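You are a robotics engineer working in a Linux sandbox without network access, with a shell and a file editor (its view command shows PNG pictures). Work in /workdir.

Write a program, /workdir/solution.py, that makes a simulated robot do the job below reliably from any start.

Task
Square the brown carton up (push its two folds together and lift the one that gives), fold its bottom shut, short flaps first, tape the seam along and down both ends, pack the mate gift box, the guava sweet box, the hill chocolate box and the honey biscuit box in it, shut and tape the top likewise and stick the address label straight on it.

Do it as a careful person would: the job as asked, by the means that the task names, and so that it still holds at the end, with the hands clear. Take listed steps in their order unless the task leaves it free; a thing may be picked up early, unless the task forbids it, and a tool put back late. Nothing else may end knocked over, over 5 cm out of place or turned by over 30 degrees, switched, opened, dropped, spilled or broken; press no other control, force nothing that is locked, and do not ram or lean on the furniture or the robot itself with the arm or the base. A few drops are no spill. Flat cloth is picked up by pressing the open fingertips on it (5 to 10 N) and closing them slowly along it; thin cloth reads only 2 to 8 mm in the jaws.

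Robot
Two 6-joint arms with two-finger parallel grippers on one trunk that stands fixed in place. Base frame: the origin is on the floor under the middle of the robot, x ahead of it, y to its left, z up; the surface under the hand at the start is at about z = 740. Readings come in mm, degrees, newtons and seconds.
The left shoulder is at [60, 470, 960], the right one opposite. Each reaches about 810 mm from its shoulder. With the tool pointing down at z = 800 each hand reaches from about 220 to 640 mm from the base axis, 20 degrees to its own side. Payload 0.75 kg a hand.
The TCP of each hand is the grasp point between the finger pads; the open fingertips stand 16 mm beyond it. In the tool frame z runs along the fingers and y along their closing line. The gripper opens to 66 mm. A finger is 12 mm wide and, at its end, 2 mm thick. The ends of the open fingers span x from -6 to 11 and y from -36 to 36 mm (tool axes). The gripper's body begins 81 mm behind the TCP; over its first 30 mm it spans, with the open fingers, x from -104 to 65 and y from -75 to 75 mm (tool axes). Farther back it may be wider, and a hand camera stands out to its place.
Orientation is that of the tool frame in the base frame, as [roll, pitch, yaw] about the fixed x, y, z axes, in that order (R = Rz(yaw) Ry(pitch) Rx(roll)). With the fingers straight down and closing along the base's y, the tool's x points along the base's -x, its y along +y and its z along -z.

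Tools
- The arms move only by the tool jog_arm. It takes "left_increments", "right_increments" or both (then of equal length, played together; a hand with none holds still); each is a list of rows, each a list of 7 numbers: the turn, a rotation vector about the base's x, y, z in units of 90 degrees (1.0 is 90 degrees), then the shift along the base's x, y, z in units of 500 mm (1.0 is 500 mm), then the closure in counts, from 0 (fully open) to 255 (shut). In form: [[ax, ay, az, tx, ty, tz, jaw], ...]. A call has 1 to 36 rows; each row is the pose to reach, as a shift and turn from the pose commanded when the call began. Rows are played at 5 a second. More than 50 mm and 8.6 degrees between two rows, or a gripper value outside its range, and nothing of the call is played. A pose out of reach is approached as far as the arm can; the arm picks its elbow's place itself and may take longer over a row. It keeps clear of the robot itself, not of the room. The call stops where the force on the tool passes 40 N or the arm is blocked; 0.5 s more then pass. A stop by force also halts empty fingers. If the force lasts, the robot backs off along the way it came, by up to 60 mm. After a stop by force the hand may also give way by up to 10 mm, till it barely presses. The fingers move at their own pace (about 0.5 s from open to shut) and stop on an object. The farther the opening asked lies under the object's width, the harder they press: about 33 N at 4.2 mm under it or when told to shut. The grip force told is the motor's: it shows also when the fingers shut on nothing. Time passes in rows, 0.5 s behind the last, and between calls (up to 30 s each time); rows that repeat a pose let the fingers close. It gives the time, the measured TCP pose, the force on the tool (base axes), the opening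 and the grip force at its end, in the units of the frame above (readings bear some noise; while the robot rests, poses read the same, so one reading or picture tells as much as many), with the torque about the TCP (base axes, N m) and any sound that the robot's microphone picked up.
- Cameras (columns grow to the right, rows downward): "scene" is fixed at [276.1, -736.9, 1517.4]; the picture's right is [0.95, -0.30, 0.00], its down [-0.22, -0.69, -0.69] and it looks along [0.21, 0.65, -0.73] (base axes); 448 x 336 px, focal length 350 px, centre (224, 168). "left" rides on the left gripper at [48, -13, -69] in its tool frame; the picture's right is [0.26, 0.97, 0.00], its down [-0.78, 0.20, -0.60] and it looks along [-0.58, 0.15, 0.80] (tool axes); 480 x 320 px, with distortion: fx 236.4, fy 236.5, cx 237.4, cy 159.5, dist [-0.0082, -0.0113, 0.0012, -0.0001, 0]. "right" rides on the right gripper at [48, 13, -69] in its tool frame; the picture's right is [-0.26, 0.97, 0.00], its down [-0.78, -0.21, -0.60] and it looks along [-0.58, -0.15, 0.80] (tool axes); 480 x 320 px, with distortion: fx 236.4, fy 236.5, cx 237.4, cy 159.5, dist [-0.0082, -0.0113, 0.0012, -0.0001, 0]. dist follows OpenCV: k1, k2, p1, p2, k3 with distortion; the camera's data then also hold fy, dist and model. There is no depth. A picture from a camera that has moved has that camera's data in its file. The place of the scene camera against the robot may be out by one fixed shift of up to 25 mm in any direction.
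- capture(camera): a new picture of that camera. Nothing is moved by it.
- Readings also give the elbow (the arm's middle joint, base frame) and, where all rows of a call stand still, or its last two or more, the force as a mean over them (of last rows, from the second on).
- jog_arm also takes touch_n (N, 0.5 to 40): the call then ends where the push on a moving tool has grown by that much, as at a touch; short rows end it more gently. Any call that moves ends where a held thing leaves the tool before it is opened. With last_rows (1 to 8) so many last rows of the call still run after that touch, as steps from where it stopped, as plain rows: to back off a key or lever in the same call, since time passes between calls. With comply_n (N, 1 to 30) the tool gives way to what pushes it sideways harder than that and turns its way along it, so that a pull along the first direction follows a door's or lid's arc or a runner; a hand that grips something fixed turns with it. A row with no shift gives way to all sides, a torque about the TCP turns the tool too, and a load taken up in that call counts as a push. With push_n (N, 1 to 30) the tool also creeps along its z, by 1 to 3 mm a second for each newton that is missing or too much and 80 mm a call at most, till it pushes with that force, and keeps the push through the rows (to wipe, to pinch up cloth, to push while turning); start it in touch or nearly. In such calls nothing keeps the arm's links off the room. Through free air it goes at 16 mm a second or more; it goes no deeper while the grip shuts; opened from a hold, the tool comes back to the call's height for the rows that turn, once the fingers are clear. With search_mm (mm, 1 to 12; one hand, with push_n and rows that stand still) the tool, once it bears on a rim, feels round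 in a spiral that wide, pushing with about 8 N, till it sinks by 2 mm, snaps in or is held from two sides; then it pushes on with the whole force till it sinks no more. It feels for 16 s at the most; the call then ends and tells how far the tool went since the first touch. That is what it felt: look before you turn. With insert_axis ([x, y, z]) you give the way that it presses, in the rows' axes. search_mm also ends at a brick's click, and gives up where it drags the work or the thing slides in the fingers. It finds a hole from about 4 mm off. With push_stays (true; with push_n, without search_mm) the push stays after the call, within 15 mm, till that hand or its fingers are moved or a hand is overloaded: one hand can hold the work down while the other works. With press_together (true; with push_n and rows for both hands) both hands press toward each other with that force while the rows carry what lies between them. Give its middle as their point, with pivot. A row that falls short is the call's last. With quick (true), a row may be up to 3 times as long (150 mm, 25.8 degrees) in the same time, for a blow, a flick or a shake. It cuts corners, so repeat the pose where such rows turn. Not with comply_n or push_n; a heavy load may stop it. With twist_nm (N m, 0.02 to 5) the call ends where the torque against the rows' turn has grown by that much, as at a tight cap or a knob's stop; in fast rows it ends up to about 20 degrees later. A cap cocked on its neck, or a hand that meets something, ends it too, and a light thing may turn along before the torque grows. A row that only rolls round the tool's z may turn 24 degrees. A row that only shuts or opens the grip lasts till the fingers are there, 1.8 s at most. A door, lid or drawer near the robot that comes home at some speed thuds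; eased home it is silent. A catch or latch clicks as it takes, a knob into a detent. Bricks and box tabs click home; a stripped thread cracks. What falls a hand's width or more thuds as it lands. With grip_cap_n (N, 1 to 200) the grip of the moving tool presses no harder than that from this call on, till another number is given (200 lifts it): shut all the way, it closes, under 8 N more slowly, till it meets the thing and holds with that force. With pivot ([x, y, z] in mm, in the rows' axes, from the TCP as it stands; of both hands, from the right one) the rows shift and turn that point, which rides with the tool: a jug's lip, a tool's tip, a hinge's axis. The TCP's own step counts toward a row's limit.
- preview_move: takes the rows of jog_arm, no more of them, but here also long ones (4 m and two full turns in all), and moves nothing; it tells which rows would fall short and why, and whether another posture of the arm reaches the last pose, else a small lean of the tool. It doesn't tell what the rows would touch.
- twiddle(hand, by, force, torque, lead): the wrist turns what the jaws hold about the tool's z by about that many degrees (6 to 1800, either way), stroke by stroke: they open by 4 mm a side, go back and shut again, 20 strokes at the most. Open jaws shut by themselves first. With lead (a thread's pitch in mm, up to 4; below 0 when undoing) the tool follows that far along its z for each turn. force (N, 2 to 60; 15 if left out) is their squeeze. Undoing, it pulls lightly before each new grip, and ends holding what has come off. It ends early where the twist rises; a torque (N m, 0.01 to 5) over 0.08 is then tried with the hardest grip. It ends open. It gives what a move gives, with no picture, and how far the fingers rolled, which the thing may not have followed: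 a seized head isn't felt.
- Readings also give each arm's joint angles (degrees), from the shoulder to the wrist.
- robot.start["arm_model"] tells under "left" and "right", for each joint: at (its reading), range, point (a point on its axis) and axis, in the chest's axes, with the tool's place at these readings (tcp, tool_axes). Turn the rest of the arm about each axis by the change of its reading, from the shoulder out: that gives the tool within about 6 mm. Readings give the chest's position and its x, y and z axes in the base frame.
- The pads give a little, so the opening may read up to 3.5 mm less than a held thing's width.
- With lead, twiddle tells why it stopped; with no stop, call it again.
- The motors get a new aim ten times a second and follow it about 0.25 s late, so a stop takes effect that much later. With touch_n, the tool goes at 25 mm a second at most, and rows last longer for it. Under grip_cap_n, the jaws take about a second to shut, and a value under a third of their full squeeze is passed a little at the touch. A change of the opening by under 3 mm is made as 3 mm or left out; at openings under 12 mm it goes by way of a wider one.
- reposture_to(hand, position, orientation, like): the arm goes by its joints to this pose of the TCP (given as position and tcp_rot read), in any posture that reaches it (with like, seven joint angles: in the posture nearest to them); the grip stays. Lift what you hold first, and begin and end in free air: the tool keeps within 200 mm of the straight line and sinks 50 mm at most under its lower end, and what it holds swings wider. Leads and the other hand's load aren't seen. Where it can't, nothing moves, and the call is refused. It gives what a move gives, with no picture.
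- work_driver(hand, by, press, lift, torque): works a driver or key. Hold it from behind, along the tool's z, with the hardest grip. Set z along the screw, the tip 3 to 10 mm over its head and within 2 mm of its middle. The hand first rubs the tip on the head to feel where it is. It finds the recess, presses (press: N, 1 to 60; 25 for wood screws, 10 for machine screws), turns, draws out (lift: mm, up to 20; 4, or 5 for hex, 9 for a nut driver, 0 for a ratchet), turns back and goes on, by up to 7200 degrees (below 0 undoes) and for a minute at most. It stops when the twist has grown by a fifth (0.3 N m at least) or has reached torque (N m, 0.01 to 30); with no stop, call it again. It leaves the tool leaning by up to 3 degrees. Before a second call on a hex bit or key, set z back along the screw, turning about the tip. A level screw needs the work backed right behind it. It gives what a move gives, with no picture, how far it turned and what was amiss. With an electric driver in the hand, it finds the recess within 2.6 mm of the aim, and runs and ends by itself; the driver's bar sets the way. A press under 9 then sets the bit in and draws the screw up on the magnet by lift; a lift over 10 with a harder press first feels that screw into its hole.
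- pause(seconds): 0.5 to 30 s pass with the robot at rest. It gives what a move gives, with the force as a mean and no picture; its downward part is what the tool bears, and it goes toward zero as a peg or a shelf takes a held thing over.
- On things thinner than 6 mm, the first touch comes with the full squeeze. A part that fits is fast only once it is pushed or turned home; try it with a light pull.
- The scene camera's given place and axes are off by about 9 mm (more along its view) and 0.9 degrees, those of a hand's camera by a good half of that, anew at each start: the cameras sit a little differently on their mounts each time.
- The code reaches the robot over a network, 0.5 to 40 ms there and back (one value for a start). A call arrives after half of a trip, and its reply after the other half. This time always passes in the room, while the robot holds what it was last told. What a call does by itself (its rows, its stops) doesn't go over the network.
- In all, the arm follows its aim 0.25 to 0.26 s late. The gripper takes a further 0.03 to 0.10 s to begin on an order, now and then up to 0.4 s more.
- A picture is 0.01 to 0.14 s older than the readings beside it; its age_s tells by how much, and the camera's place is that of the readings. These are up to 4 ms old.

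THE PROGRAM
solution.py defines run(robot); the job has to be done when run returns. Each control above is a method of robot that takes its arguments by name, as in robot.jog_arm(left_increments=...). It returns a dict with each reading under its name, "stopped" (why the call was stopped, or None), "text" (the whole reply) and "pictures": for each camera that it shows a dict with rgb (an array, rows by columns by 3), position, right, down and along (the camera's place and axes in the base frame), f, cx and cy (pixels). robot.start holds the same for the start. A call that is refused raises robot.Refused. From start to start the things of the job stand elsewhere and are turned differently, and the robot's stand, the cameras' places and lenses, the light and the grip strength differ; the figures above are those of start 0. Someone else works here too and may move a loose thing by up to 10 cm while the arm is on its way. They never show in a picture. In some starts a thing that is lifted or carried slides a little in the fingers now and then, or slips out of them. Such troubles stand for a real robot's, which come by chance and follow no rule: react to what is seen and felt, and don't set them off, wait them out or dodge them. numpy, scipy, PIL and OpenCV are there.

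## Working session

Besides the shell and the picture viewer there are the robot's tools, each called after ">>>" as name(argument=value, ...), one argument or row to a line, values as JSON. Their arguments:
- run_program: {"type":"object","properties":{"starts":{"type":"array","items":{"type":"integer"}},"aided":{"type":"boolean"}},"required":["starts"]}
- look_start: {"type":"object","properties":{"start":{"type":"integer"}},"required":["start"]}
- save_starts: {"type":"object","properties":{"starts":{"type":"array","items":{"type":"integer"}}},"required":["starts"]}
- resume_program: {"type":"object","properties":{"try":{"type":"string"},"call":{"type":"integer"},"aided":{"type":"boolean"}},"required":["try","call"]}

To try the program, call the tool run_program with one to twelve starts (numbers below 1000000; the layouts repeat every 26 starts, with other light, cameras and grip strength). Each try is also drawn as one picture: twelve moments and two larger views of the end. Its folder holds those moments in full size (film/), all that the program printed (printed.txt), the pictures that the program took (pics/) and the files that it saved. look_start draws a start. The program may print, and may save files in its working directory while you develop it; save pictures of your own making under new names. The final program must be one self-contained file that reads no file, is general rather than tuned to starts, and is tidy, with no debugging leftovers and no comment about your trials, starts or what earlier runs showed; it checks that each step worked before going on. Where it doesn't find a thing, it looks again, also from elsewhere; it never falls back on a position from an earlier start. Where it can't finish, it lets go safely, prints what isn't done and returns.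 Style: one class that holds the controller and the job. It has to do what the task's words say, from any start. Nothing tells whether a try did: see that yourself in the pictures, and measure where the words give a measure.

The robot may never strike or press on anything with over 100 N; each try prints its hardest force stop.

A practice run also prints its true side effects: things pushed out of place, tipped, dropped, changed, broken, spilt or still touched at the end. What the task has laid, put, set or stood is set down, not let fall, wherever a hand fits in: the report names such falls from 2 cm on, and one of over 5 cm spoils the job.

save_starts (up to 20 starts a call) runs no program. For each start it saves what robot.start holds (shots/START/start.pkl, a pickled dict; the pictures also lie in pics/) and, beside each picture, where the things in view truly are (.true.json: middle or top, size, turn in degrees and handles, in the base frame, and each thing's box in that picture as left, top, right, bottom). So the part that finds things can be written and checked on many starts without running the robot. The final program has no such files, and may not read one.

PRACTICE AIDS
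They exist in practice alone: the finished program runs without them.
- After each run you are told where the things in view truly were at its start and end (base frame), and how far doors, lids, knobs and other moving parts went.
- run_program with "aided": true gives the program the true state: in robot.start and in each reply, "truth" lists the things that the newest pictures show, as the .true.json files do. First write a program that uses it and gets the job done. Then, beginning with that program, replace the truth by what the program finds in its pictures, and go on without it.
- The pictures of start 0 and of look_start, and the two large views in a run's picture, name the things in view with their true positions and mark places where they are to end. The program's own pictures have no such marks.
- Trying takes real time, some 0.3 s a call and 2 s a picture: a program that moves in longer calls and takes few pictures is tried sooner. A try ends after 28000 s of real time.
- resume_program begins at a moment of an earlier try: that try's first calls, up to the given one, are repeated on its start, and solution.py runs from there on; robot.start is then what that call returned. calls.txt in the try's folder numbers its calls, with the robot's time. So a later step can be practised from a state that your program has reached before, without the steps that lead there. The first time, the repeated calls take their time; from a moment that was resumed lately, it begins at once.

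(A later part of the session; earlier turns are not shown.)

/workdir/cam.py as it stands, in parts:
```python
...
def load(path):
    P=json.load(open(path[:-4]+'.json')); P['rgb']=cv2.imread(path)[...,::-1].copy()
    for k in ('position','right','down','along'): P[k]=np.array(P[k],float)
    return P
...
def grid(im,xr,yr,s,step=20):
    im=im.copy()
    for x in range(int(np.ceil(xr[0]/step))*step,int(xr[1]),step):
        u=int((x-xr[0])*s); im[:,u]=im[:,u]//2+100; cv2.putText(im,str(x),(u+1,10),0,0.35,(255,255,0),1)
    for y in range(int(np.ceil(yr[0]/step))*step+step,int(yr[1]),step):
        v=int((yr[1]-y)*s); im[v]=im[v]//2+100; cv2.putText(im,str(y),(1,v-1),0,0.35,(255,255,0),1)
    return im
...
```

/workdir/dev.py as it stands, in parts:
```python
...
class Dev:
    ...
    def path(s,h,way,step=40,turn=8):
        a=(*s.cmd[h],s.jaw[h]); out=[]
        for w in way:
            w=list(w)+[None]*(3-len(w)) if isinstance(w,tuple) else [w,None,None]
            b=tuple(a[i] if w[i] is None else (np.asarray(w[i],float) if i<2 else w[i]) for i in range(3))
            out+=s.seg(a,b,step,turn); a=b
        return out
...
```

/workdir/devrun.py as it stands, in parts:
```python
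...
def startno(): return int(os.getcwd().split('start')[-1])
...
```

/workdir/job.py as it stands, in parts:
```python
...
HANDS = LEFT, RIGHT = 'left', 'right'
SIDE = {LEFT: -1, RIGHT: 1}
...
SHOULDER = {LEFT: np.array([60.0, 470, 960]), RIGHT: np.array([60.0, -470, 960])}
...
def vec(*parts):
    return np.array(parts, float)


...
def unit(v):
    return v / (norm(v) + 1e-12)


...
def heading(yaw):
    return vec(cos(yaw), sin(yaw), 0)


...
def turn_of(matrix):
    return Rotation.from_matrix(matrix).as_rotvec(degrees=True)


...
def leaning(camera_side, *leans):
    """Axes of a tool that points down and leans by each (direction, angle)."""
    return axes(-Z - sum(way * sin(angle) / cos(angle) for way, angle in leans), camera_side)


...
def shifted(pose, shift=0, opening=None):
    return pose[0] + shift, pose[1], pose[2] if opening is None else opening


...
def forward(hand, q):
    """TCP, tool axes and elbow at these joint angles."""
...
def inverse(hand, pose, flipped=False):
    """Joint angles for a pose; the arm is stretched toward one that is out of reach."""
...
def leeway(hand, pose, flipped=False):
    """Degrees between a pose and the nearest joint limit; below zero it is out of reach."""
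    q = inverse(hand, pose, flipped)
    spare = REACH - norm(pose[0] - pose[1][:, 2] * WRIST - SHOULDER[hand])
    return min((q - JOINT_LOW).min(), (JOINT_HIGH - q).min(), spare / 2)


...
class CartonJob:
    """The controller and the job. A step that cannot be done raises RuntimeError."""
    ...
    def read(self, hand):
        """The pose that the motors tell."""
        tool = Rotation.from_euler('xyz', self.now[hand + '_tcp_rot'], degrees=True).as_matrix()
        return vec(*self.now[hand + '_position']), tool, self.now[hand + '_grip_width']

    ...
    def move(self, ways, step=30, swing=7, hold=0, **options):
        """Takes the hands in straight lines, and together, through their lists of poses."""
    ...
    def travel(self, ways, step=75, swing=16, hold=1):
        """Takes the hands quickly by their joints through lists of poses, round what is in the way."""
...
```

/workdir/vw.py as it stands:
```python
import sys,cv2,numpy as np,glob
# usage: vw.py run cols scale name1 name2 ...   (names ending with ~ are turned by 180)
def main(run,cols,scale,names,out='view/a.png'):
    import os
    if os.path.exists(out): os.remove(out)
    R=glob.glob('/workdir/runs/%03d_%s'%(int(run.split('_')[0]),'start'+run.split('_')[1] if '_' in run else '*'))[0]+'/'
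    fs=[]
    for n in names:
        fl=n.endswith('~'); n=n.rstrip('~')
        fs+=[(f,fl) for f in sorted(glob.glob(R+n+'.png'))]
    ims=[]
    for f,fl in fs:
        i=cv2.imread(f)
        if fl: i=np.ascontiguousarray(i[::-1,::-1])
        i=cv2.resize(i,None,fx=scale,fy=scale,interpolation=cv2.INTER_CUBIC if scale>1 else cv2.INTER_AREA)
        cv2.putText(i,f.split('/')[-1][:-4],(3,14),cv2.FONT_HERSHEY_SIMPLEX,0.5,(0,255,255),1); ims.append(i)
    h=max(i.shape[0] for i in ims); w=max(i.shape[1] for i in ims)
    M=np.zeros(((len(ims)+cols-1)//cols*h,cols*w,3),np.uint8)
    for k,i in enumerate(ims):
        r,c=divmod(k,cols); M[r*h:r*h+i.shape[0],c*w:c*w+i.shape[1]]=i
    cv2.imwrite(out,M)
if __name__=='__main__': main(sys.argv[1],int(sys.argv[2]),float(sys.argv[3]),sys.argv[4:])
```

```bash
cd /workdir; cut -c1-260 runs/071_start0/log.txt | head -90; python3 vw.py 71 4 0.55 'f00*' 'f01[0-2]'
```

```text
== step 0 find the things: call 0, sim 0, wall 0
#1 t2 survey:602>travel:434 rows 5 | l tips [ 336.4  233.3 1112.5] lag [-2.2  3.1  2.9] F [-0.1 -1.  -3. ] w 66.0 q [ 40   3  73   1 104  -2] | r tips [ 335.7 -329.  1134.6] lag [-2.4 -2.9 -2.5] F [4.9 2.3 3.8] w 66.0 q [ 27  -4  77   1 111  -2] 
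#2 look left survey:604>look:461 front [420.0, -165.0, 742.0] -90.0 0 back wall [420.0, -335.0, 752.0]   bbf 0 btf 0 bw 178 fbf 0 lbf 0 rbf -0 rw 2
#3 look right survey:604>look:461 front [420.0, -165.0, 742.0] -90.0 0 back wall [420.0, -335.0, 752.0]   bbf 0 btf 0 bw 178 fbf 0 lbf 0 rbf -0 rw 2
#4 t4 survey:602>travel:434 rows 6 | l tips [ 323.8   32.5 1044.4] lag [ 1.8 -1.3  1. ] F [-4.   8.7 -2.9] w 66.0 q [ 66  19  67 -18  79 -47] | r tips [ 406.7 -455.9 1040.8] lag [ 0.1  0.5 -6. ] F [ 0.5 -0.6  1.3] w 66.0 q [-15  13  83  30 110  16] 
#5 look left survey:604>look:461 front [420.0, -165.0, 742.0] -90.0 0 back wall [420.0, -335.0, 752.0]   bbf 0 btf 0 bw 178 fbf 0 lbf 0 lw 2 rbf -0 rw 2
#6 look right survey:604>look:461 front [420.0, -165.0, 742.0] -90.0 0 back wall [420.0, -335.0, 752.0]   bbf 0 btf 0 bw 178 fbf 0 lbf 0 lw 2 rbf -0 rw 2
#7 t6 survey:602>travel:434 rows 10 | l tips [ 448.6  163.7 1019.6] lag [ 0.5 -1.2 -0.2] F [-8.4  3.1 -2.2] w 66.0 q [ 23  33  56  39 101  26] | r tips [ 360.6 -185.5 1038.3] lag [ 0.1 -0.5 -1.7] F [-0.9 -1.   0.2] w 66.0 q [ 56  22  67 -26 108 -41] 
#8 look left survey:604>look:461 front [420.0, -165.0, 742.0] -90.0 0 back wall [420.0, -335.0, 752.0]   bbf 0 bw 178 fbf 0 ftf 0 lbf 0 ltf 0 lw 2 rbf -0
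#9 look right survey:604>look:461 front [420.0, -165.0, 742.0] -90.0 0 back wall [420.0, -335.0, 752.0]   bbf 0 bw 178 fbf 0 ftf 0 lbf 0 ltf 0 lw 2 rbf -0
#10 t9 survey:602>travel:434 rows 9 | l tips [ 370.1  321.  1039.1] lag [-2.2  3.1  0.3] F [ 5.  -2.4  1.7] w 66.0 q [20  1 91  9 94  9] | r tips [ 401.4 -551.1 1037.1] lag [-1.8  0.  -0.1] F [ 6.9 -1.9  2.3] w 66.0 q [-18   6  84   7 101  -1] 
#11 look left survey:604>look:461 front [420.0, -165.0, 742.0] -90.0 0 back wall [420.0, -335.0, 752.0]   bbf 0 btf 0 bw 178 rbf -0 rw 2
#12 look right survey:604>look:461 front [420.0, -165.0, 742.0] -90.0 0 back wall [420.0, -335.0, 752.0]   bbf 0 btf 0 bw 178 rbf -0 rw 2
   fit survey:605>study:613 [424. -43. -90.] -> [419.  -43.1 -89.7] sd [3.3 3.1 0.4] agree 0.95
   fit survey:605>study:619>seek_box:647 [328.  28. 740.   0.] -> [328.   26.9 739.    0.2] sd [0.3 0.4 0.5 0.6] agree 0.87
   fit survey:605>study:619>seek_box:647 [704. 456. 740.   0.] -> [717.3 474.9 740.1  -1. ] sd [3.4 1.2 1.5 1.7] agree 0.48
   fit survey:605>study:619>seek_box:647 [324. 172. 740. 130.] -> [323.2 170.  740.5 130.7] sd [0.4 0.4 0.8 0.6] agree 0.90
   fit survey:605>study:619>seek_box:647 [480. 100. 740.  20.] -> [479.4  97.4 739.   19.1] sd [0.6 0.6 0.8 1. ] agree 0.71
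   fit survey:605>study:619>seek_box:647 [472. 104. 740.  30.] -> [479.4  96.1 737.7  19.3] sd [1.1 0.7 0.9 1.2] agree 0.55
   fit survey:605>study:619>seek_box:647 [492. 200. 740.  90.] -> [495.  198.  740.2  91.4] sd [0.6 0.6 1.2 0.9] agree 0.99
   fit survey:605>study:627 [419.  -43.1 -89.7 328.   26.9   0.2 323.2 170.  130.7 479.4  97.4  19.1 495.  198.   91.4] -> [421.5 -44.5 -90.  329.9  26.7   0.4 325.2 169.1 131.2 481.3  96.4  18.9 497.2 196.6  91.2] sd [2.6 2.9 0.3 2.5 2.6 0.6 2.6 2.7 0.7 2.7 3
   fit survey:605>study:631>seek_label:664 [592.  84.   0.] -> [591.6  84.1   0.3] sd [0.7 0.5 0.8] agree 0.69
   fit survey:605>study:632>seek_gun:678 [ 455.4 -600.    12. ] -> [ 446.7 -606.8   10.3] sd [0.5 0.6 0.4] agree 0.84
   fit survey:605>study:632>seek_gun:678 [ 280.6 -672.   192. ] -> [ 270.4 -673.6  190.5] sd [0.8 1.2 0.7] agree 0.70
== step 1 make room: call 12, sim 9, wall 38
#13 t14 make_room:821><genexpr>:821>park:805>take_box:758>travel:434 rows 5 | l tips [312.3 185.9 867.2] lag [-1.7 -0.5 -6.2] F [ 0.1 -1.2  2.8] w 66.0 q [ 48  13 109   2  57   0] 
#14 look left make_room:821><genexpr>:821>park:805>take_box:761>look:461 front [420.0, -165.0, 742.0] -90.0 0 back wall [420.0, -335.0, 752.0]   bbf 0 bw 178 fbf 0 lbf 0 lw 2 rbf -0 rw 2
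   fit ke_room:821><genexpr>:821>park:805>take_box:761>seek_box:647 [324. 168. 740. 130.] -> [324.5 168.4 741.6 130.9] sd [0.3 0.3 0.7 0.4] agree 1.00
#15 t15 make_room:821><genexpr>:821>park:805>take_box:770 rows 3 | l tips [321.8 174.3 795.6] lag [ 2.5 -6.  -3.6] F [-3.5  3.7  2.4] w 66.0 q [ 48  24 108   2  48  -1] 
#16 t15 make_room:821><genexpr>:821>park:805>take_box:771>settle:368 rows 1 | l tips [324.4 168.5 791.4] lag [ 0.1 -0.1  0.6] F [-3.4  5.3  2.2] w 66.0 q [ 49  25 108   1  47   0] 
#17 t16 make_room:821><genexpr>:821>park:805>take_box:772 rows 3 | l tips [327.6 164.8 759.2] lag [-3.   3.4 -3.2] F [1.5 0.1 2.4] w 66.0 q [ 49  29 108   1  42   0] 
#18 t18 make_room:821><genexpr>:821>park:805>take_box:774 rows 1 | l tips [327.1 164.7 758. ] lag [-2.4  3.6 -2. ] F [ 1.2 -0.4  3.3] w 53.2 q [ 49  29 108   0  42   0] 
#19 t20 make_room:821><genexpr>:821>park:807>travel:434 rows 5 | l tips [298.6 168.9 812.1] lag [ 0.8 -3.7  3.9] F [ 4.  -4.6 -6. ] w 53.2 q [ 51  21 109   2  51 -39] 
#20 t21 make_room:821><genexpr>:821>park:808 rows 4 | l tips [299.8 166.8 759.9] lag [-0.2 -1.8 -5.9] F [0.5 0.1 0.3] w 53.2 q [ 51  27 111   2  42 -40] 
#21 t22 make_room:821><genexpr>:821>park:809>put_box:793 rows 1 | l tips [299.2 167.  759.3] lag [ 0.4 -2.  -5.3] F [ 0.8 -1.   1. ] w 66.0 q [ 51  28 111   2  41 -40] 
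#22 t23 make_room:821><genexpr>:821>park:810 rows 3 | l tips [295.4 172.  810.5] lag [ 4.  -6.8  5.5] F [ 0.1  0.1 -3.7] w 66.0 q [ 51  20 110   2  51 -40] 
#23 t25 make_room:821><genexpr>:821>park:805>take_box:758>travel:434 rows 6 | l tips [476.2  98.3 821.8] lag [ 4.4 -1.4  1.2] F [-9.5  7.7 -0.3] w 66.0 q [  42   53   48    1   81 -118] 
#24 look left make_room:821><genexpr>:821>park:805>take_box:761>look:461 front [420.0, -165.0, 742.0] -90.0 0 fbf 0 ftf 0 lbf 0 ltf 0 lw 2 rbf -0 rw 2
   fit ke_room:821><genexpr>:821>park:805>take_box:761>seek_box:647 [480.  96. 740.  20.] -> [481.2  96.1 739.6  17.6] sd [0.7 0.3 0.7 0.4] agree 0.97
#25 t26 make_room:821><genexpr>:821>park:805>take_box:770 rows 2 | l tips [478.7  96.6 787.3] lag [ 2.  -0.1 -3.3] F [ 0.1 -0.9  2.3] w 66.0 q [  42   55   50    1   76 -120] 
#26 t26 make_room:821><genexpr>:821>park:805>take_box:771>settle:368 rows 1 | l tips [476.3  99.7 766.9] lag [ 4.6 -3.3 17.1] F [ 9.8 -9.4 -3.7] w 66.0 q [  42   55   54    1   72 -120] 
#27 t27 make_room:821><genexpr>:821>park:805>take_box:771>settle:368 rows 1 | l tips [480.2  97.3 779.6] lag [ 1.  -1.1  4.4] F [ 0.6 -0.5 -3.4] w 66.0 q [  42   54   54    0   72 -120] 
#28 t28 make_room:821><genexpr>:821>park:805>take_box:771>settle:368 rows 1 | l tips [481.2  96.8 784.2] lag [ 0.  -0.6 -0.2] F [ 0.4  0.1 -3.7] w 66.0 q [  42   54   54    0   72 -120] 
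#29 t29 make_room:821><genexpr>:821>park:805>take_box:772 rows 3 | l tips [485.8  91.3 767.5] lag [ -4.2   4.5 -19.5] F [-1.8  0.4  2.1] w 66.0 q [  42   55   54    1   68 -120] 
#30 t31 make_room:821><genexpr>:821>park:805>take_box:779 rows 6 | l tips [482.2  95.3 827.6] lag [-1.   0.9  0.4] F [ 0.  -0.8 -3.8] w 66.0 q [  42   51   50    1   78 -120] 
#31 t32 make_room:821><genexpr>:821>park:805>take_box:758>travel:434 rows 2 | l tips [476.7  98.8 822. ] lag [ 4.  -2.2  1. ] F [-9.   7.5  0.8] w 66.0 q [  42   52   49    1   80 -120] 
#32 look left make_room:821><genexpr>:821>park:805>take_box:761>look:461 front [420.0, -165.0, 742.0] -90.0 0 fbf 0 ftf 0 lbf 0 ltf 0 lw 2 rbf -0 rw 2
   fit ke_room:821><genexpr>:821>park:805>take_box:761>seek_box:647 [480.  96. 740.  20.] -> [481.1  96.2 740.2  17.5] sd [0.7 0.3 0.7 0.4] agree 0.92
#33 t33 make_room:821><genexpr>:821>park:805>take_box:770 rows 2 | l tips [478.3  97.1 787. ] lag [ 2.3 -0.5 -3. ] F [ 0.8 -1.   1.8] w 66.0 q [  42   55   51    1   76 -120] 
#34 t34 make_room:821><genexpr>:821>park:805>take_box:771>settle:368 rows 1 | l tips [478.4  97.4 774.5] lag [ 2.4 -1.   9.5] F [ 6.2 -5.7  0. ] w 66.0 q [  42   55   53    1   72 -120] 
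#35 t34 make_room:821><genexpr>:821>park:805>take_box:771>settle:368 rows 1 | l tips [479.   98.  775.6] lag [ 2.  -1.6  8.4] F [ 7.1 -5.6 -3.6] w 66.0 q [  42   54   54    0   71 -120] 
#36 t35 make_room:821><genexpr>:821>park:805>take_box:771>settle:368 rows 1 | l tips [480.3  97.2 782.2] lag [ 0.8 -0.9  1.8] F [ 1.2 -1.7 -2.7] w 66.0 q [  42   54   54    0   72 -120] 
#37 t36 make_room:821><genexpr>:821>park:805>take_box:772 rows 3 | l tips [485.5  92.3 765.7] lag [ -4.    3.6 -17.7] F [ 0.  -1.1  2. ] w 66.0 q [  42   55   55    0   68 -120] 
#38 t38 make_room:821><genexpr>:821>park:805>take_box:779 rows 6 | l tips [482.1  95.8 824.5] lag [-1.1  0.5  3.5] F [ 0.  -1.1 -4.3] w 66.0 q [  42   51   50    0   78 -120] 
#39 t39 make_room:821><genexpr>:821>park:805>take_box:758>travel:434 rows 2 | l tips [477.   99.5 822. ] lag [ 3.5 -2.8  1. ] F [-9.1  8.   0. ] w 66.0 q [  42   52   49    1   81 -120] 
#40 look left make_room:821><genexpr>:821>park:805>take_box:761>look:461 front [420.0, -165.0, 742.0] -90.0 0 fbf 0 ftf 0 lbf 0 ltf 0 lw 2 rbf -0 rw 2
   fit ke_room:821><genexpr>:821>park:805>take_box:761>seek_box:647 [480.  96. 740.  20.] -> [480.6  96.1 740.3  17.5] sd [0.7 0.3 0.7 0.4] agree 0.92
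#41 t40 make_room:821><genexpr>:821>park:805>take_box:770 rows 2 | l tips [479.   97.7 787.7] lag [ 1.1 -1.2 -3.7] F [ 0.7 -0.8  2. ] w 66.0 q [  42   55   51    1   76 -120] 
#42 t40 make_room:821><genexpr>:821>park:805>take_box:771>settle:368 rows 1 | l tips [477.6  99.1 772.2] lag [ 2.7 -2.7 11.8] F [ 6.3 -6.8 -1. ] w 66.0 q [  42   55   54    1   72 -120] 
#43 t41 make_room:821><genexpr>:821>park:805>take_box:771>settle:368 rows 1 | l tips [478.8  98.  777. ] lag [ 1.6 -1.8  7. ] F [ 4.2 -4.4 -2.9] w 66.0 q [  42   54   54    1   72 -120] 
#44 t42 make_room:821><genexpr>:821>park:805>take_box:771>settle:368 rows 1 | l tips [480.9  96.7 783.5] lag [-0.3 -0.6  0.5] F [ 7.5 -6.  -3.3] w 66.0 q [  42   54   54    0   72 -120] 
#45 t43 make_room:821><genexpr>:821>park:805>take_box:772 rows 3 | l tips [485.9  92.2 765.8] lag [ -4.8   3.6 -17.8] F [ 1.3 -1.   2. ] w 66.0 q [  42   55   55    0   67 -120] 
#46 t45 make_room:821><genexpr>:821>park:805>take_box:779 rows 6 | l tips [481.3  96.5 824.7] lag [-0.8 -0.3  3.3] F [ 0.9 -1.  -3.1] w 66.0 q [  42   51   51    0   77 -120] 
#47 t46 make_room:821><genexpr>:821>park:805>take_box:758>travel:434 rows 2 | l tips [476.8  99.4 822.6] lag [ 3.2 -2.8  0.4] F [-9.   8.   0.6] w 66.0 q [  42   52   49    1   80 -120] 
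#48 look left make_room:821><genexpr>:821>park:805>take_box:761>look:461 front [420.0, -165.0, 742.0] -90.0 0 fbf 0 ftf 0 lbf 0 ltf 0 lw 2 rbf -0 rw 2
   fit ke_room:821><genexpr>:821>park:805>take_box:761>seek_box:647 [480.  96. 740.  20.] -> [480.6  96.1 740.1  17.8] sd [0.7 0.3 0.7 0.4] agree 0.94
#49 t47 make_room:821><genexpr>:821>park:805>take_box:770 rows 2 | l tips [479.1  96.9 788.2] lag [ 1.  -0.5 -4.2] F [ 0.3 -1.6  2.8] w 66.0 q [  42   55   51    1   76 -120] 
#50 t47 make_room:821><genexpr>:821>park:805>take_box:771>settle:368 rows 1 | l tips [477.1  99.1 770.6] lag [ 3.2 -2.7 13.4] F [ 6.9 -7.2 -2.6] w 66.0 q [  42   55   54    1   72 -120] 
#51 t48 make_room:821><genexpr>:821>park:805>take_box:771>settle:368 rows 1 | l tips [478.8  99.3 776.7] lag [ 1.6 -2.9  7.3] F [ 4.9 -5.2 -3.5] w 66.0 q [  42   54   54    0   72 -120] 
#52 t49 make_room:821><genexpr>:821>park:805>take_box:771>settle:368 rows 1 | l tips [482.6  94.8 786.6] lag [-1.8  1.2 -2.6] F [ 8.6 -7.2 -2.9] w 66.0 q [  42   53   54    1   71 -120] 
#53 t50 make_room:821><genexpr>:821>park:805>take_box:772 rows 3 | l tips [485.7  91.5 767.9] lag [ -4.7   4.2 -19.9] F [ 1.4 -0.5  1.9] w 66.0 q [  42   55   55    1   67 -120] 
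#54 t52 make_room:821><genexpr>:821>park:805>take_box:779 rows 6 | l tips [482.1  95.4 826.5] lag [-1.5  0.7  1.5] F [ 1.2 -1.2 -2.8] w 66.0 q [  42   51   51    1   77 -120] 
#55 t53 make_room:821><genexpr>:821>park:805>take_box:758>travel:434 rows 2 | l tips [477.3  99.1 822. ] lag [ 2.6 -2.4  1. ] F [-9.6  8.4  0.6] w 66.0 q [  42   53   48    1   81 -120] 
#56 look left make_room:821><genexpr>:821>park:805>take_box:761>look:461 front [420.0, -165.0, 742.0] -90.0 0 fbf 0 ftf 0 lbf 0 ltf 0 lw 2 rbf -0 rw 2
   fit ke_room:821><genexpr>:821>park:805>take_box:761>seek_box:647 [480.  96. 740.  20.] -> [480.9  96.1 739.9  17.5] sd [0.7 0.3 0.7 0.4] agree 0.91
#57 t54 make_room:821><genexpr>:821>park:805>take_box:770 rows 2 | l tips [479.3  96.4 788.4] lag [ 1.1  0.  -4.4] F [ 0.3 -0.9  3. ] w 66.0 q [  42   55   50    1   76 -120] 
#58 t54 make_room:821><genexpr>:821>park:805>take_box:771>settle:368 rows 1 | l tips [476.9  99.  769.8] lag [ 3.6 -2.6 14.2] F [ 8.6 -7.3 -1.8] w 66.0 q [  42   55   54    1   72 -120] 
#59 t55 make_room:821><genexpr>:821>park:805>take_box:771>settle:368 rows 1 | l tips [480.   98.7 778. ] lag [ 0.8 -2.4  6.1] F [ 3.6 -3.7 -4.2] w 66.0 q [  42   54   54    0   72 -120] 
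#60 t56 make_room:821><genexpr>:821>park:805>take_box:771>settle:368 rows 1 | l tips [481.2  96.7 783.9] lag [-0.3 -0.6  0.1] F [ 6.9 -6.  -3.9] w 66.0 q [  42   54   54    0   72 -120] 
#61 t57 make_room:821><genexpr>:821>park:805>take_box:772 rows 3 | l tips [486.   92.2 767.4] lag [ -4.6   3.5 -19.4] F [ 0.1 -0.4  2.2] w 66.0 q [  42   55   55    0   67 -120] 
#62 t59 make_room:821><genexpr>:821>park:805>take_box:779 rows 6 | l tips [481.8  96.2 826.3] lag [-0.8 -0.   1.7] F [ 1.  -0.2 -3.3] w 66.0 q [  42   51   51    0   77 -120] 
#63 t60 make_room:821><genexpr>:821>park:805>take_box:758>travel:434 rows 2 | l tips [476.5  98.4 823.4] lag [ 3.7 -1.8 -0.4] F [-10.5   8.6  -0.3] w 66.0 q [  42   52   49    1   81 -120] 
#64 look left make_room:821><genexpr>:821>park:805>take_box:761>look:461 front [420.0, -165.0, 742.0] -90.0 0 fbf 0 ftf 0 lbf 0 ltf 0 lw 2 rbf -0 rw 2
   fit ke_room:821><genexpr>:821>park:805>take_box:761>seek_box:647 [480.  96. 740.  20.] -> [480.6  96.1 739.7  17.3] sd [0.7 0.3 0.8 0.4] agree 0.92
#65 t61 make_room:821><genexpr>:821>park:805>take_box:770 rows 2 | l tips [477.9  97.2 788.3] lag [ 2.2 -0.8 -4.3] F [ 1.  -1.8  1.5] w 66.0 q [  42   55   51    1   76 -120] 
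#66 t62 make_room:821><genexpr>:821>park:805>take_box:771>settle:368 rows 1 | l tips [479.   98.3 775.1] lag [ 1.4 -1.9  8.9] F [ 5.3 -4.4  0.5] w 66.0 q [  42   55   53    0   72 -120] 
#67 t62 make_room:821><genexpr>:821>park:805>take_box:771>settle:368 rows 1 | l tips [478.7  97.9 774.6] lag [ 1.7 -1.7  9.4] F [ 9.6 -7.3 -3. ] w 66.0 q [  42   54   54    1   71 -120] 
#68 t63 make_room:821><genexpr>:821>park:805>take_box:771>settle:368 rows 1 | l tips [479.9  98.  781.2] lag [ 0.7 -1.8  2.8] F [ 4.5 -2.7 -3.1] w 66.0 q [  42   54   54    0   72 -120] 
#69 t64 make_room:821><genexpr>:821>park:805>take_box:772 rows 3 | l tips [485.1  93.5 765.5] lag [ -4.2   2.4 -17.4] F [ 0.2 -1.   1.2] w 66.0 q [  42   55   55    0   68 -120] 
#70 t66 make_room:821><genexpr>:821>park:805>take_box:779 rows 6 | l tips [481.   97.6 823.8] lag [-0.5 -1.3  4.2] F [ 1.7 -0.6 -2.8] w 66.0 q [  42   51   51    0   78 -120] 
```

View /workdir/view/a.png

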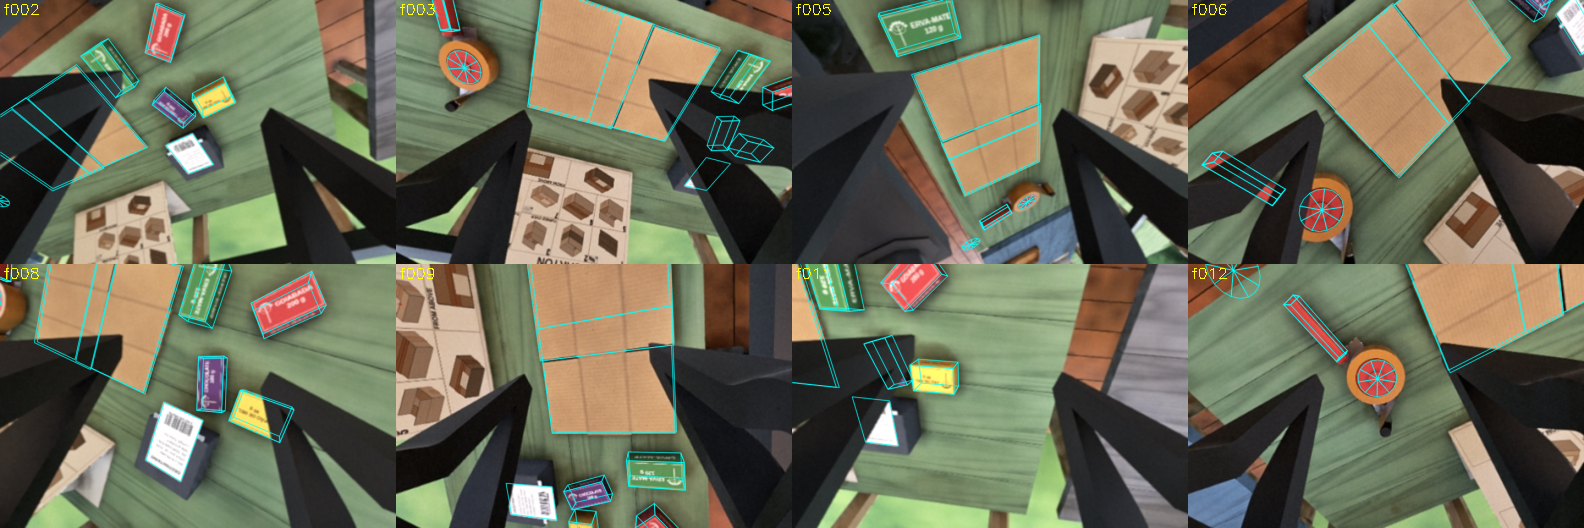

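```bash
cd /workdir; cat fric.py; python3 fric.py 2>&1 | tail -30; head -20 runs/071_start0/calls.txt | cut -c1-300; ls runs/071_start0 | head -30; python3 - <<'E'
import pickle
for s in range(8):
    r=pickle.load(open(f'shots/{s}/start.pkl','rb'))
    print(r['left_position'],r['left_tcp_rot'],r['right_position'],r['right_tcp_rot'],r['left_force'],r['right_force'])
E
```

```text
import pickle,glob,sys
from kin import *
np.set_printoptions(precision=2,suppress=True,linewidth=200)
def jac(h,q):
    p0,R0=fk(h,q); J=np.zeros((6,6))
    for i in range(6):
        d=q.copy(); d[i]+=0.01; p,R=fk(h,d); J[:3,i]=(p-p0)/np.radians(0.01)/1000; J[3:,i]=logr(R@R0.T)/0.01
    return J
for run in map(int,sys.argv[1:]):
    st=pickle.load(open(glob.glob('runs/%03d_*/state.pkl'%run)[0],'rb'))
    for h in SIDE:
        prev=None
        for n in sorted(st):
            cmd,jaw,r=pickle.loads(st[n])
            q=ik(h,r[h+'_position'],rpy(r[h+'_tcp_rot'])); qc=ik(h,*cmd[h])
            if qc is None: continue
            if prev is not None and np.abs(qc-prev).max()>3:
                tau=jac(h,q).T@np.r_[r.get(h+'_mean force',r[h+'_force']),r[h+'_moment']]
                print(run,h[0],n,'dq',np.round(qc-prev).astype(int),'qc-q',qc-q,'tau',-tau)
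            prev=qc
1 1.6 s jog_arm
2 1.6 s capture
3 1.7 s capture
4 3.6 s jog_arm
5 3.6 s capture
6 3.7 s capture
7 6.4 s jog_arm
8 6.4 s capture
9 6.5 s capture
10 8.9 s jog_arm
11 8.9 s capture
12 9.0 s capture
13 13.5 s jog_arm
14 13.5 s capture
15 14.7 s jog_arm
16 15.4 s jog_arm
17 16.5 s jog_arm
18 18.0 s jog_arm
19 19.6 s jog_arm
20 20.9 s jog_arm
calls.txt
ck00.pkl
ck01.pkl
f002.png
f003.png
f005.png
f006.png
f008.png
f009.png
f011.png
f012.png
f014.png
f024.png
f032.png
f040.png
f048.png
f056.png
f064.png
f072.png
f080.png
f088.png
f096.png
f104.png
film
film.png
log.txt
pics
printed.txt
solution.py
v002.pkl
[330.1, 126.6, 1030.0] [179.1, -0.8, 179.8] [269.2, -104.8, 1063.7] [-179.0, -0.6, -179.7] [1.0, -0.2, -1.1] [0.4, 0.6, 0.9]
[340.2, 94.0, 984.5] [179.0, -0.7, 179.7] [351.9, -225.3, 1044.6] [-179.2, -0.9, -179.9] [0.0, -0.2, 0.2] [-0.2, -0.4, -0.2]
[370.8, 657.4, 1048.2] [-179.2, -1.4, -179.8] [408.0, -232.8, 983.9] [-179.3, -1.0, -179.7] [0.7, -0.1, -0.7] [-0.3, 0.3, -0.3]
[348.2, 56.5, 1034.8] [178.9, -0.8, 179.6] [349.0, -322.3, 1028.0] [-179.5, -1.0, -179.9] [0.0, 0.1, -0.7] [0.4, -0.2, 0.2]
[347.3, 60.5, 988.2] [178.9, -0.8, 179.8] [382.3, -259.7, 995.2] [-179.4, -1.0, -179.8] [-0.4, 0.8, 0.6] [0.2, -0.1, 0.7]
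[327.5, 133.6, 987.3] [179.0, -0.8, 179.8] [326.7, -132.3, 1039.6] [-179.0, -0.9, -179.7] [-0.2, -0.3, 0.9] [-0.4, 0.1, 0.2]
[283.9, 54.2, 1055.8] [178.9, -0.6, 179.7] [409.6, -316.7, 977.6] [-179.7, -1.1, -179.9] [0.1, 0.0, 0.0] [-0.2, -0.3, 0.8]
[277.5, 81.6, 1077.9] [178.9, -0.6, 179.8] [378.3, -246.8, 1036.9] [-179.3, -1.0, -179.7] [0.4, 0.1, 0.1] [-0.2, -0.5, -1.3]
```

```bash
cd /workdir; cat > solution.py <<'E'
import sys; sys.path.insert(0,'/workdir')
from devrun import *
def run(robot):
    j=CartonJob(robot); rng=np.random.default_rng(startno()); data=[(j.aim.copy(),{k:v for k,v in j.now.items() if k not in('pictures','truth')},None)]
    def rnd(h):
        while 1:
            s=-SIDE[h]
            p=vec(rng.uniform(260,560),s*rng.uniform(130,420),rng.uniform(900,1080))
            R=leaning(heading(rng.uniform(90,270)),(X,rng.uniform(-30,20)),(Y,s*rng.uniform(-15,45)))
            if leeway(h,(p,R,66))>8: return p,R,66
    for k in range(14):
        P={h:rnd(h) for h in HANDS}
        j.travel({h:[P[h]] for h in HANDS},hold=k%2); data.append((j.aim.copy(),{k:v for k,v in j.now.items() if k not in('pictures','truth')},'quick'))
        for m in range(3):
            d={h:unit(rng.normal(size=3))*rng.choice([4,10,25,45]) for h in HANDS}
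            j.move({h:[shifted(j.goal[h],d[h])] for h in HANDS},step=20); data.append((j.aim.copy(),{k:v for k,v in j.now.items() if k not in('pictures','truth')},'slow'))
    pickle.dump(data,open('fric.pkl','wb'))
E
```

```text
(no output)
```

>>> run_program(
  starts=[0,4],
)

```text
start 0: the program ran to its end; ended at 67 s after 56 calls; force stops 0; side effects: none; picture: runs/072_start0/film.png
truly, at the start (base frame, mm): brown carton middle [420.0, -165.0, 742.0], turned -90.0 degrees; mate gift box middle [330.0, 25.0, 760.0], turned 0.0 degrees; brown carton inside top [375.0, -165.0, 828.0], turned -90.0 degrees; guava sweet box middle [326.0, 167.0, 757.0], turned 131.0 degrees; hill chocolate box middle [481.0, 93.0, 753.0], turned -162.0 degrees; honey biscuit box middle [497.0, 194.0, 760.0], turned -89.0 degrees; address label middle [590.0, 80.0, 815.0], turned -90.0 degrees; brown carton left bottom flap middle [330.0, -130.0, 749.0], turned to 0.0 degrees (shut 90.0, open 0.0); brown carton front bottom flap middle [326.0, -165.0, 742.0], turned to 0.0 degrees (shut 90.0, open 0.0); brown carton left wall middle [420.0, -130.0, 749.0], turned to 2.0 degrees (shut 90.0, open 0.0); label feeder middle [616.0, 80.0, 777.0], turned -90.0 degrees; brown carton back bottom flap middle [326.0, -335.0, 752.0], turned to 0.0 degrees (shut 90.0, open 0.0); brown carton left top flap middle [510.0, -130.0, 749.0], turned to 0.0 degrees (shut 90.0, open 0.0); brown carton front top flap middle [514.0, -165.0, 742.0], turned to 0.0 degrees (shut 90.0, open 0.0); brown carton back wall middle [420.0, -335.0, 752.0], turned to 178.0 degrees (shut 90.0, open 0.0); brown carton right bottom flap middle [330.0, -370.0, 745.0], turned to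 -0.0 degrees (shut 90.0, open 0.0)
truly, at the end (base frame, mm): brown carton middle [420.0, -165.0, 742.0], turned -90.0 degrees; mate gift box middle [330.0, 25.0, 760.0], turned 0.0 degrees; brown carton inside top [375.0, -165.0, 828.0], turned -90.0 degrees; guava sweet box middle [326.0, 167.0, 757.0], turned 131.0 degrees; hill chocolate box middle [481.0, 93.0, 753.0], turned -162.0 degrees; honey biscuit box middle [497.0, 194.0, 760.0], turned -89.0 degrees; address label middle [590.0, 80.0, 815.0], turned -90.0 degrees; label feeder middle [616.0, 80.0, 777.0], turned -90.0 degrees; brown carton left wall middle [420.0, -130.0, 749.0], turned to 2.0 degrees (shut 90.0, open 0.0); brown carton left bottom flap middle [330.0, -130.0, 749.0], turned to 0.0 degrees (shut 90.0, open 0.0); brown carton front bottom flap middle [326.0, -165.0, 742.0], turned to 0.0 degrees (shut 90.0, open 0.0); brown carton left top flap middle [510.0, -130.0, 749.0], turned to 0.0 degrees (shut 90.0, open 0.0); brown carton front top flap middle [514.0, -165.0, 742.0], turned to 0.0 degrees (shut 90.0, open 0.0); brown carton back wall middle [420.0, -335.0, 752.0], turned to 178.0 degrees (shut 90.0, open 0.0); brown carton back bottom flap middle [326.0, -335.0, 752.0], turned to 0.0 degrees (shut 90.0, open 0.0); brown carton back top flap middle [514.0, -335.0, 752.0], turned to 0.0 degrees (shut 90.0, open 0.0)
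truly, parts that move: brown carton left bottom flap turns from 90 (shut) to 0 (open) degrees: 0 at the start, 0 to 0 on the way, 0 at the end; brown carton front bottom flap turns from 90 (shut) to 0 (open) degrees: 0 at the start, 0 to 0 on the way, 0 at the end; brown carton left wall turns from 90 (shut) to 0 (open) degrees: 2 at the start, 2 to 2 on the way, 2 at the end; brown carton back bottom flap turns from 90 (shut) to 0 (open) degrees: 0 at the start, 0 to 0 on the way, 0 at the end; brown carton left top flap turns from 90 (shut) to 0 (open) degrees: 0 at the start, 0 to 0 on the way, 0 at the end; brown carton front top flap turns from 90 (shut) to 0 (open) degrees: 0 at the start, 0 to 0 on the way, 0 at the end; brown carton back wall turns from 90 (shut) to 0 (open) degrees: 178 at the start, 178 to 178 on the way, 178 at the end; brown carton right bottom flap turns from 90 (shut) to 0 (open) degrees: -0 at the start, -0 to -0 on the way, -0 at the end

start 4: the program ran to its end; ended at 68 s after 56 calls; force stops 0; side effects: none; picture: runs/072_start4/film.png
truly, at the start (base frame, mm): brown carton middle [335.0, -196.0, 742.0], turned -101.0 degrees; mate gift box middle [294.0, 30.0, 760.0], turned 0.0 degrees; brown carton inside top [292.0, -187.0, 828.0], turned -101.0 degrees; guava sweet box middle [277.0, 142.0, 757.0], turned -92.0 degrees; hill chocolate box middle [454.0, 35.0, 753.0], turned 64.0 degrees; honey biscuit box middle [406.0, 173.0, 760.0], turned -2.0 degrees; address label middle [565.0, 43.0, 815.0], turned -102.0 degrees; brown carton front top flap middle [428.0, -214.0, 742.0], turned to 0.0 degrees (shut 90.0, open 0.0); brown carton left top flap middle [431.0, -179.0, 749.0], turned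 to 0.0 degrees (shut 90.0, open 0.0); brown carton back top flap middle [394.0, -381.0, 752.0], turned to 0.0 degrees (shut 90.0, open 0.0); brown carton left wall middle [342.0, -161.0, 749.0], turned to 2.0 degrees (shut 90.0, open 0.0); brown carton back wall middle [302.0, -362.0, 752.0], turned to 178.0 degrees (shut 90.0, open 0.0); brown carton right top flap middle [384.0, -414.0, 745.0], turned to -0.0 degrees (shut 90.0, open 0.0); brown carton right wall middle [295.0, -397.0, 745.0], turned to 2.0 degrees (shut 90.0, open 0.0); brown carton front bottom flap middle [243.0, -177.0, 742.0], turned to 0.0 degrees (shut 90.0, open 0.0); brown carton left bottom flap middle [254.0, -143.0, 749.0], turned to 0.0 degrees (shut 90.0, open 0.0)
truly, at the end (base frame, mm): brown carton middle [335.0, -196.0, 742.0], turned -101.0 degrees; mate gift box middle [294.0, 30.0, 760.0], turned 0.0 degrees; brown carton inside top [292.0, -187.0, 828.0], turned -101.0 degrees; guava sweet box middle [277.0, 142.0, 757.0], turned -92.0 degrees; hill chocolate box middle [454.0, 35.0, 753.0], turned 64.0 degrees; honey biscuit box middle [406.0, 173.0, 760.0], turned -2.0 degrees; address label middle [565.0, 43.0, 815.0], turned -102.0 degrees; brown carton left bottom flap middle [254.0, -143.0, 749.0], turned to 0.0 degrees (shut 90.0, open 0.0); brown carton left wall middle [342.0, -161.0, 749.0], turned to 2.0 degrees (shut 90.0, open 0.0); brown carton front bottom flap middle [243.0, -177.0, 742.0], turned to 0.0 degrees (shut 90.0, open 0.0); brown carton left top flap middle [431.0, -179.0, 749.0], turned to 0.0 degrees (shut 90.0, open 0.0); brown carton front top flap middle [428.0, -214.0, 742.0], turned to 0.0 degrees (shut 90.0, open 0.0); brown carton back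 bottom flap middle [210.0, -344.0, 752.0], turned to 0.0 degrees (shut 90.0, open 0.0); brown carton back wall middle [302.0, -362.0, 752.0], turned to 178.0 degrees (shut 90.0, open 0.0); brown carton back top flap middle [394.0, -381.0, 752.0], turned to 0.0 degrees (shut 90.0, open 0.0); brown carton right wall middle [295.0, -397.0, 745.0], turned to 2.0 degrees (shut 90.0, open 0.0)
truly, parts that move: brown carton front top flap turns from 90 (shut) to 0 (open) degrees: 0 at the start, 0 to 0 on the way, 0 at the end; brown carton left top flap turns from 90 (shut) to 0 (open) degrees: 0 at the start, 0 to 0 on the way, 0 at the end; brown carton back top flap turns from 90 (shut) to 0 (open) degrees: 0 at the start, 0 to 0 on the way, 0 at the end; brown carton left wall turns from 90 (shut) to 0 (open) degrees: 2 at the start, 2 to 2 on the way, 2 at the end; brown carton back wall turns from 90 (shut) to 0 (open) degrees: 178 at the start, 178 to 178 on the way, 178 at the end; brown carton right top flap turns from 90 (shut) to 0 (open) degrees: -0 at the start, -0 to -0 on the way, -0 at the end; brown carton right wall turns from 90 (shut) to 0 (open) degrees: 2 at the start, 2 to 2 on the way, 2 at the end; brown carton front bottom flap turns from 90 (shut) to 0 (open) degrees: 0 at the start, 0 to 0 on the way, 0 at the end
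```

```bash
cd /workdir; cat > fric2.py <<'E'
import pickle,sys,glob
from job import *
from scipy.optimize import least_squares
np.set_printoptions(precision=2,suppress=True,linewidth=200)
import matplotlib; matplotlib.use('Agg'); import matplotlib.pyplot as plt
def rd(r,h): return vec(*r[h+'_position']),Rotation.from_euler('xyz',r[h+'_tcp_rot'],degrees=True).as_matrix(),0
def jac(h,q):
    p0,R0,_=forward(h,q); J=np.zeros((6,6))
    for i in range(6):
        d=q.copy(); d[i]+=0.01; p,R,_=forward(h,d); J[:3,i]=(p-p0)/np.radians(0.01)/1000; J[3:,i]=turn_of(R@R0.T)/0.01
    return J
DOWN=np.diag([-1.,1,-1])
fig,ax=plt.subplots(4,6,figsize=(22,13))
row=0
for s in (0,4):
  data=pickle.load(open(f'runs/072_start{s}/fric.pkl','rb'))
  for h in HANDS:
    R0=rd(data[0][1],h)[1]; fix=R0.T@DOWN
    Q=np.array([inverse(h,rd(r,h)) for a,r,k in data])
    TAU=np.array([-jac(h,q).T@np.r_[r.get(h+'_mean force',r[h+'_force']),r[h+'_moment']] for q,(a,r,k) in zip(Q,data)])
    def E(d): return np.array([inverse(h,(a[h][0]+d,a[h][1]@fix)) for a,r,k in data])-Q
    G=np.array([jac(h,q)[2] for q in Q]); Gw=np.array([[0,-(forward(h,q)[2]-SHOULDER[h])[:2]@heading(SIDE[h]*q[0])[:2]/1000,0,0,0,0] for q in Q])
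    def res(d,show=False):
        e=E(d); out=[]
        for i in range(6):
            A=np.c_[TAU[:,i],G[:,i],Gw[:,i]]; c=np.linalg.lstsq(A,e[:,i],rcond=None)[0]; out.append(e[:,i]-A@c)
            if show: print('  j',i,'1/k,g,gw',c,'rms',out[-1].std().round(2))
        return np.concatenate([o*w for o,w in zip(out,[1,1,1,.3,.3,.1])])
    d=least_squares(res,np.zeros(3)).x; print(s,h,'delta',d); res(d,True)
    e=E(d); QC=Q+e
    for i in range(6):
        dq=np.diff(QC[:,i]); kinds=np.array([k for a,r,k in data[1:]])
        for kind,c in (('quick','r'),('slow','b')):
            m=kinds==kind; ax[row,i].plot(np.clip((dq+e[:-1,i])[m],-12,12),e[1:,i][m],c+'.')
        ax[row,i].grid(); ax[row,i].set_title(f'{s} {h} q{i+1}')
    row+=1
plt.tight_layout(); plt.savefig('view/a.png',dpi=65)
E
python3 fric2.py
```

```text
Traceback (most recent call last):
  File "/workdir/fric2.py", line 5, in <module>
    import matplotlib; matplotlib.use('Agg'); import matplotlib.pyplot as plt
    ^^^^^^^^^^^^^^^^^
ModuleNotFoundError: No module named 'matplotlib'
```

View /workdir/view/a.png

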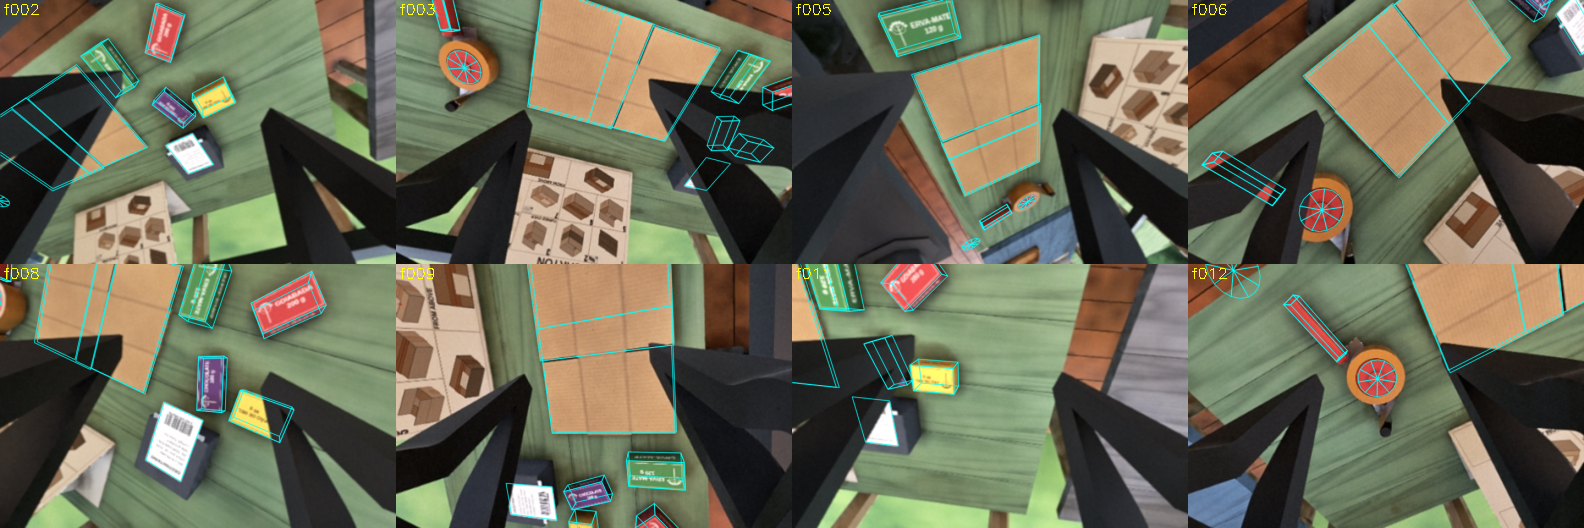

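```bash
cd /workdir; python3 - <<'E'
s=open('fric2.py').read()
s=s.replace("import matplotlib; matplotlib.use('Agg'); import matplotlib.pyplot as plt\n","")
s=s.replace("fig,ax=plt.subplots(4,6,figsize=(22,13))","IM=np.full((4*200,6*250,3),255,np.uint8)")
s=s[:s.index("        for kind,c in")]+'''        o=np.array([i*250+125,row*200+100])
        for v in (-2,-1,0,1,2): cv2.line(IM,(o[0]-120,o[1]+v*35),(o[0]+120,o[1]+v*35),(200,200,200) if v else (0,0,0))
        cv2.line(IM,(o[0],o[1]-90),(o[0],o[1]+90),(0,0,0))
        for x,y,k in zip(np.clip(dq+e[:-1,i],-8,8),e[1:,i],kinds): cv2.circle(IM,(int(o[0]+x*14),int(o[1]-y*35)),2,(0,0,255) if k=='quick' else (255,0,0),-1)
    row+=1
cv2.imwrite('view/a.png',IM)
'''
open('fric2.py','w').write(s)
E
python3 fric2.py
```

```text
0 left delta [0.34 0.02 7.83]
  j 0 1/k,g,gw [0.12 0.   0.  ] rms 0.24
  j 1 1/k,g,gw [0.12 1.93 0.52] rms 0.65
  j 2 1/k,g,gw [0.26 1.52 0.  ] rms 0.23
  j 3 1/k,g,gw [-0.24  1.76  0.  ] rms 0.21
  j 4 1/k,g,gw [-0.09  0.11  0.  ] rms 0.18
  j 5 1/k,g,gw [5.13e+00 5.45e+10 0.00e+00] rms 0.21
0 right delta [0.91 0.08 8.07]
  j 0 1/k,g,gw [0.1 0.  0. ] rms 0.22
  j 1 1/k,g,gw [ 0.14  1.33 -0.11] rms 0.51
  j 2 1/k,g,gw [0.23 2.35 0.  ] rms 0.22
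  j 3 1/k,g,gw [-0.11  2.57  0.  ] rms 0.19
  j 4 1/k,g,gw [-0.    1.21  0.  ] rms 0.23
  j 5 1/k,g,gw [ 3.68e+00 -1.99e+11  0.00e+00] rms 0.22
4 left delta [ 0.65 -1.27 10.37]
  j 0 1/k,g,gw [0. 0. 0.] rms 0.32
  j 1 1/k,g,gw [ 0.21  1.52 -0.42] rms 0.54
  j 2 1/k,g,gw [0.29 2.07 0.  ] rms 0.33
  j 3 1/k,g,gw [-0.12  2.83  0.  ] rms 0.23
  j 4 1/k,g,gw [-0.04 -0.52  0.  ] rms 0.29
  j 5 1/k,g,gw [2.9 0.  0. ] rms 0.28
4 right delta [-0.06  0.31  5.09]
  j 0 1/k,g,gw [ 1.55e-01 -4.62e+11  0.00e+00] rms 0.37
  j 1 1/k,g,gw [ 0.31  2.6  -3.46] rms 0.6
  j 2 1/k,g,gw [ 0.27 -0.27  0.  ] rms 0.4
  j 3 1/k,g,gw [-0.18  3.9   0.  ] rms 0.24
  j 4 1/k,g,gw [0.13 1.23 0.  ] rms 0.34
  j 5 1/k,g,gw [ 3.63e+00 -1.35e+11  0.00e+00] rms 0.4
```

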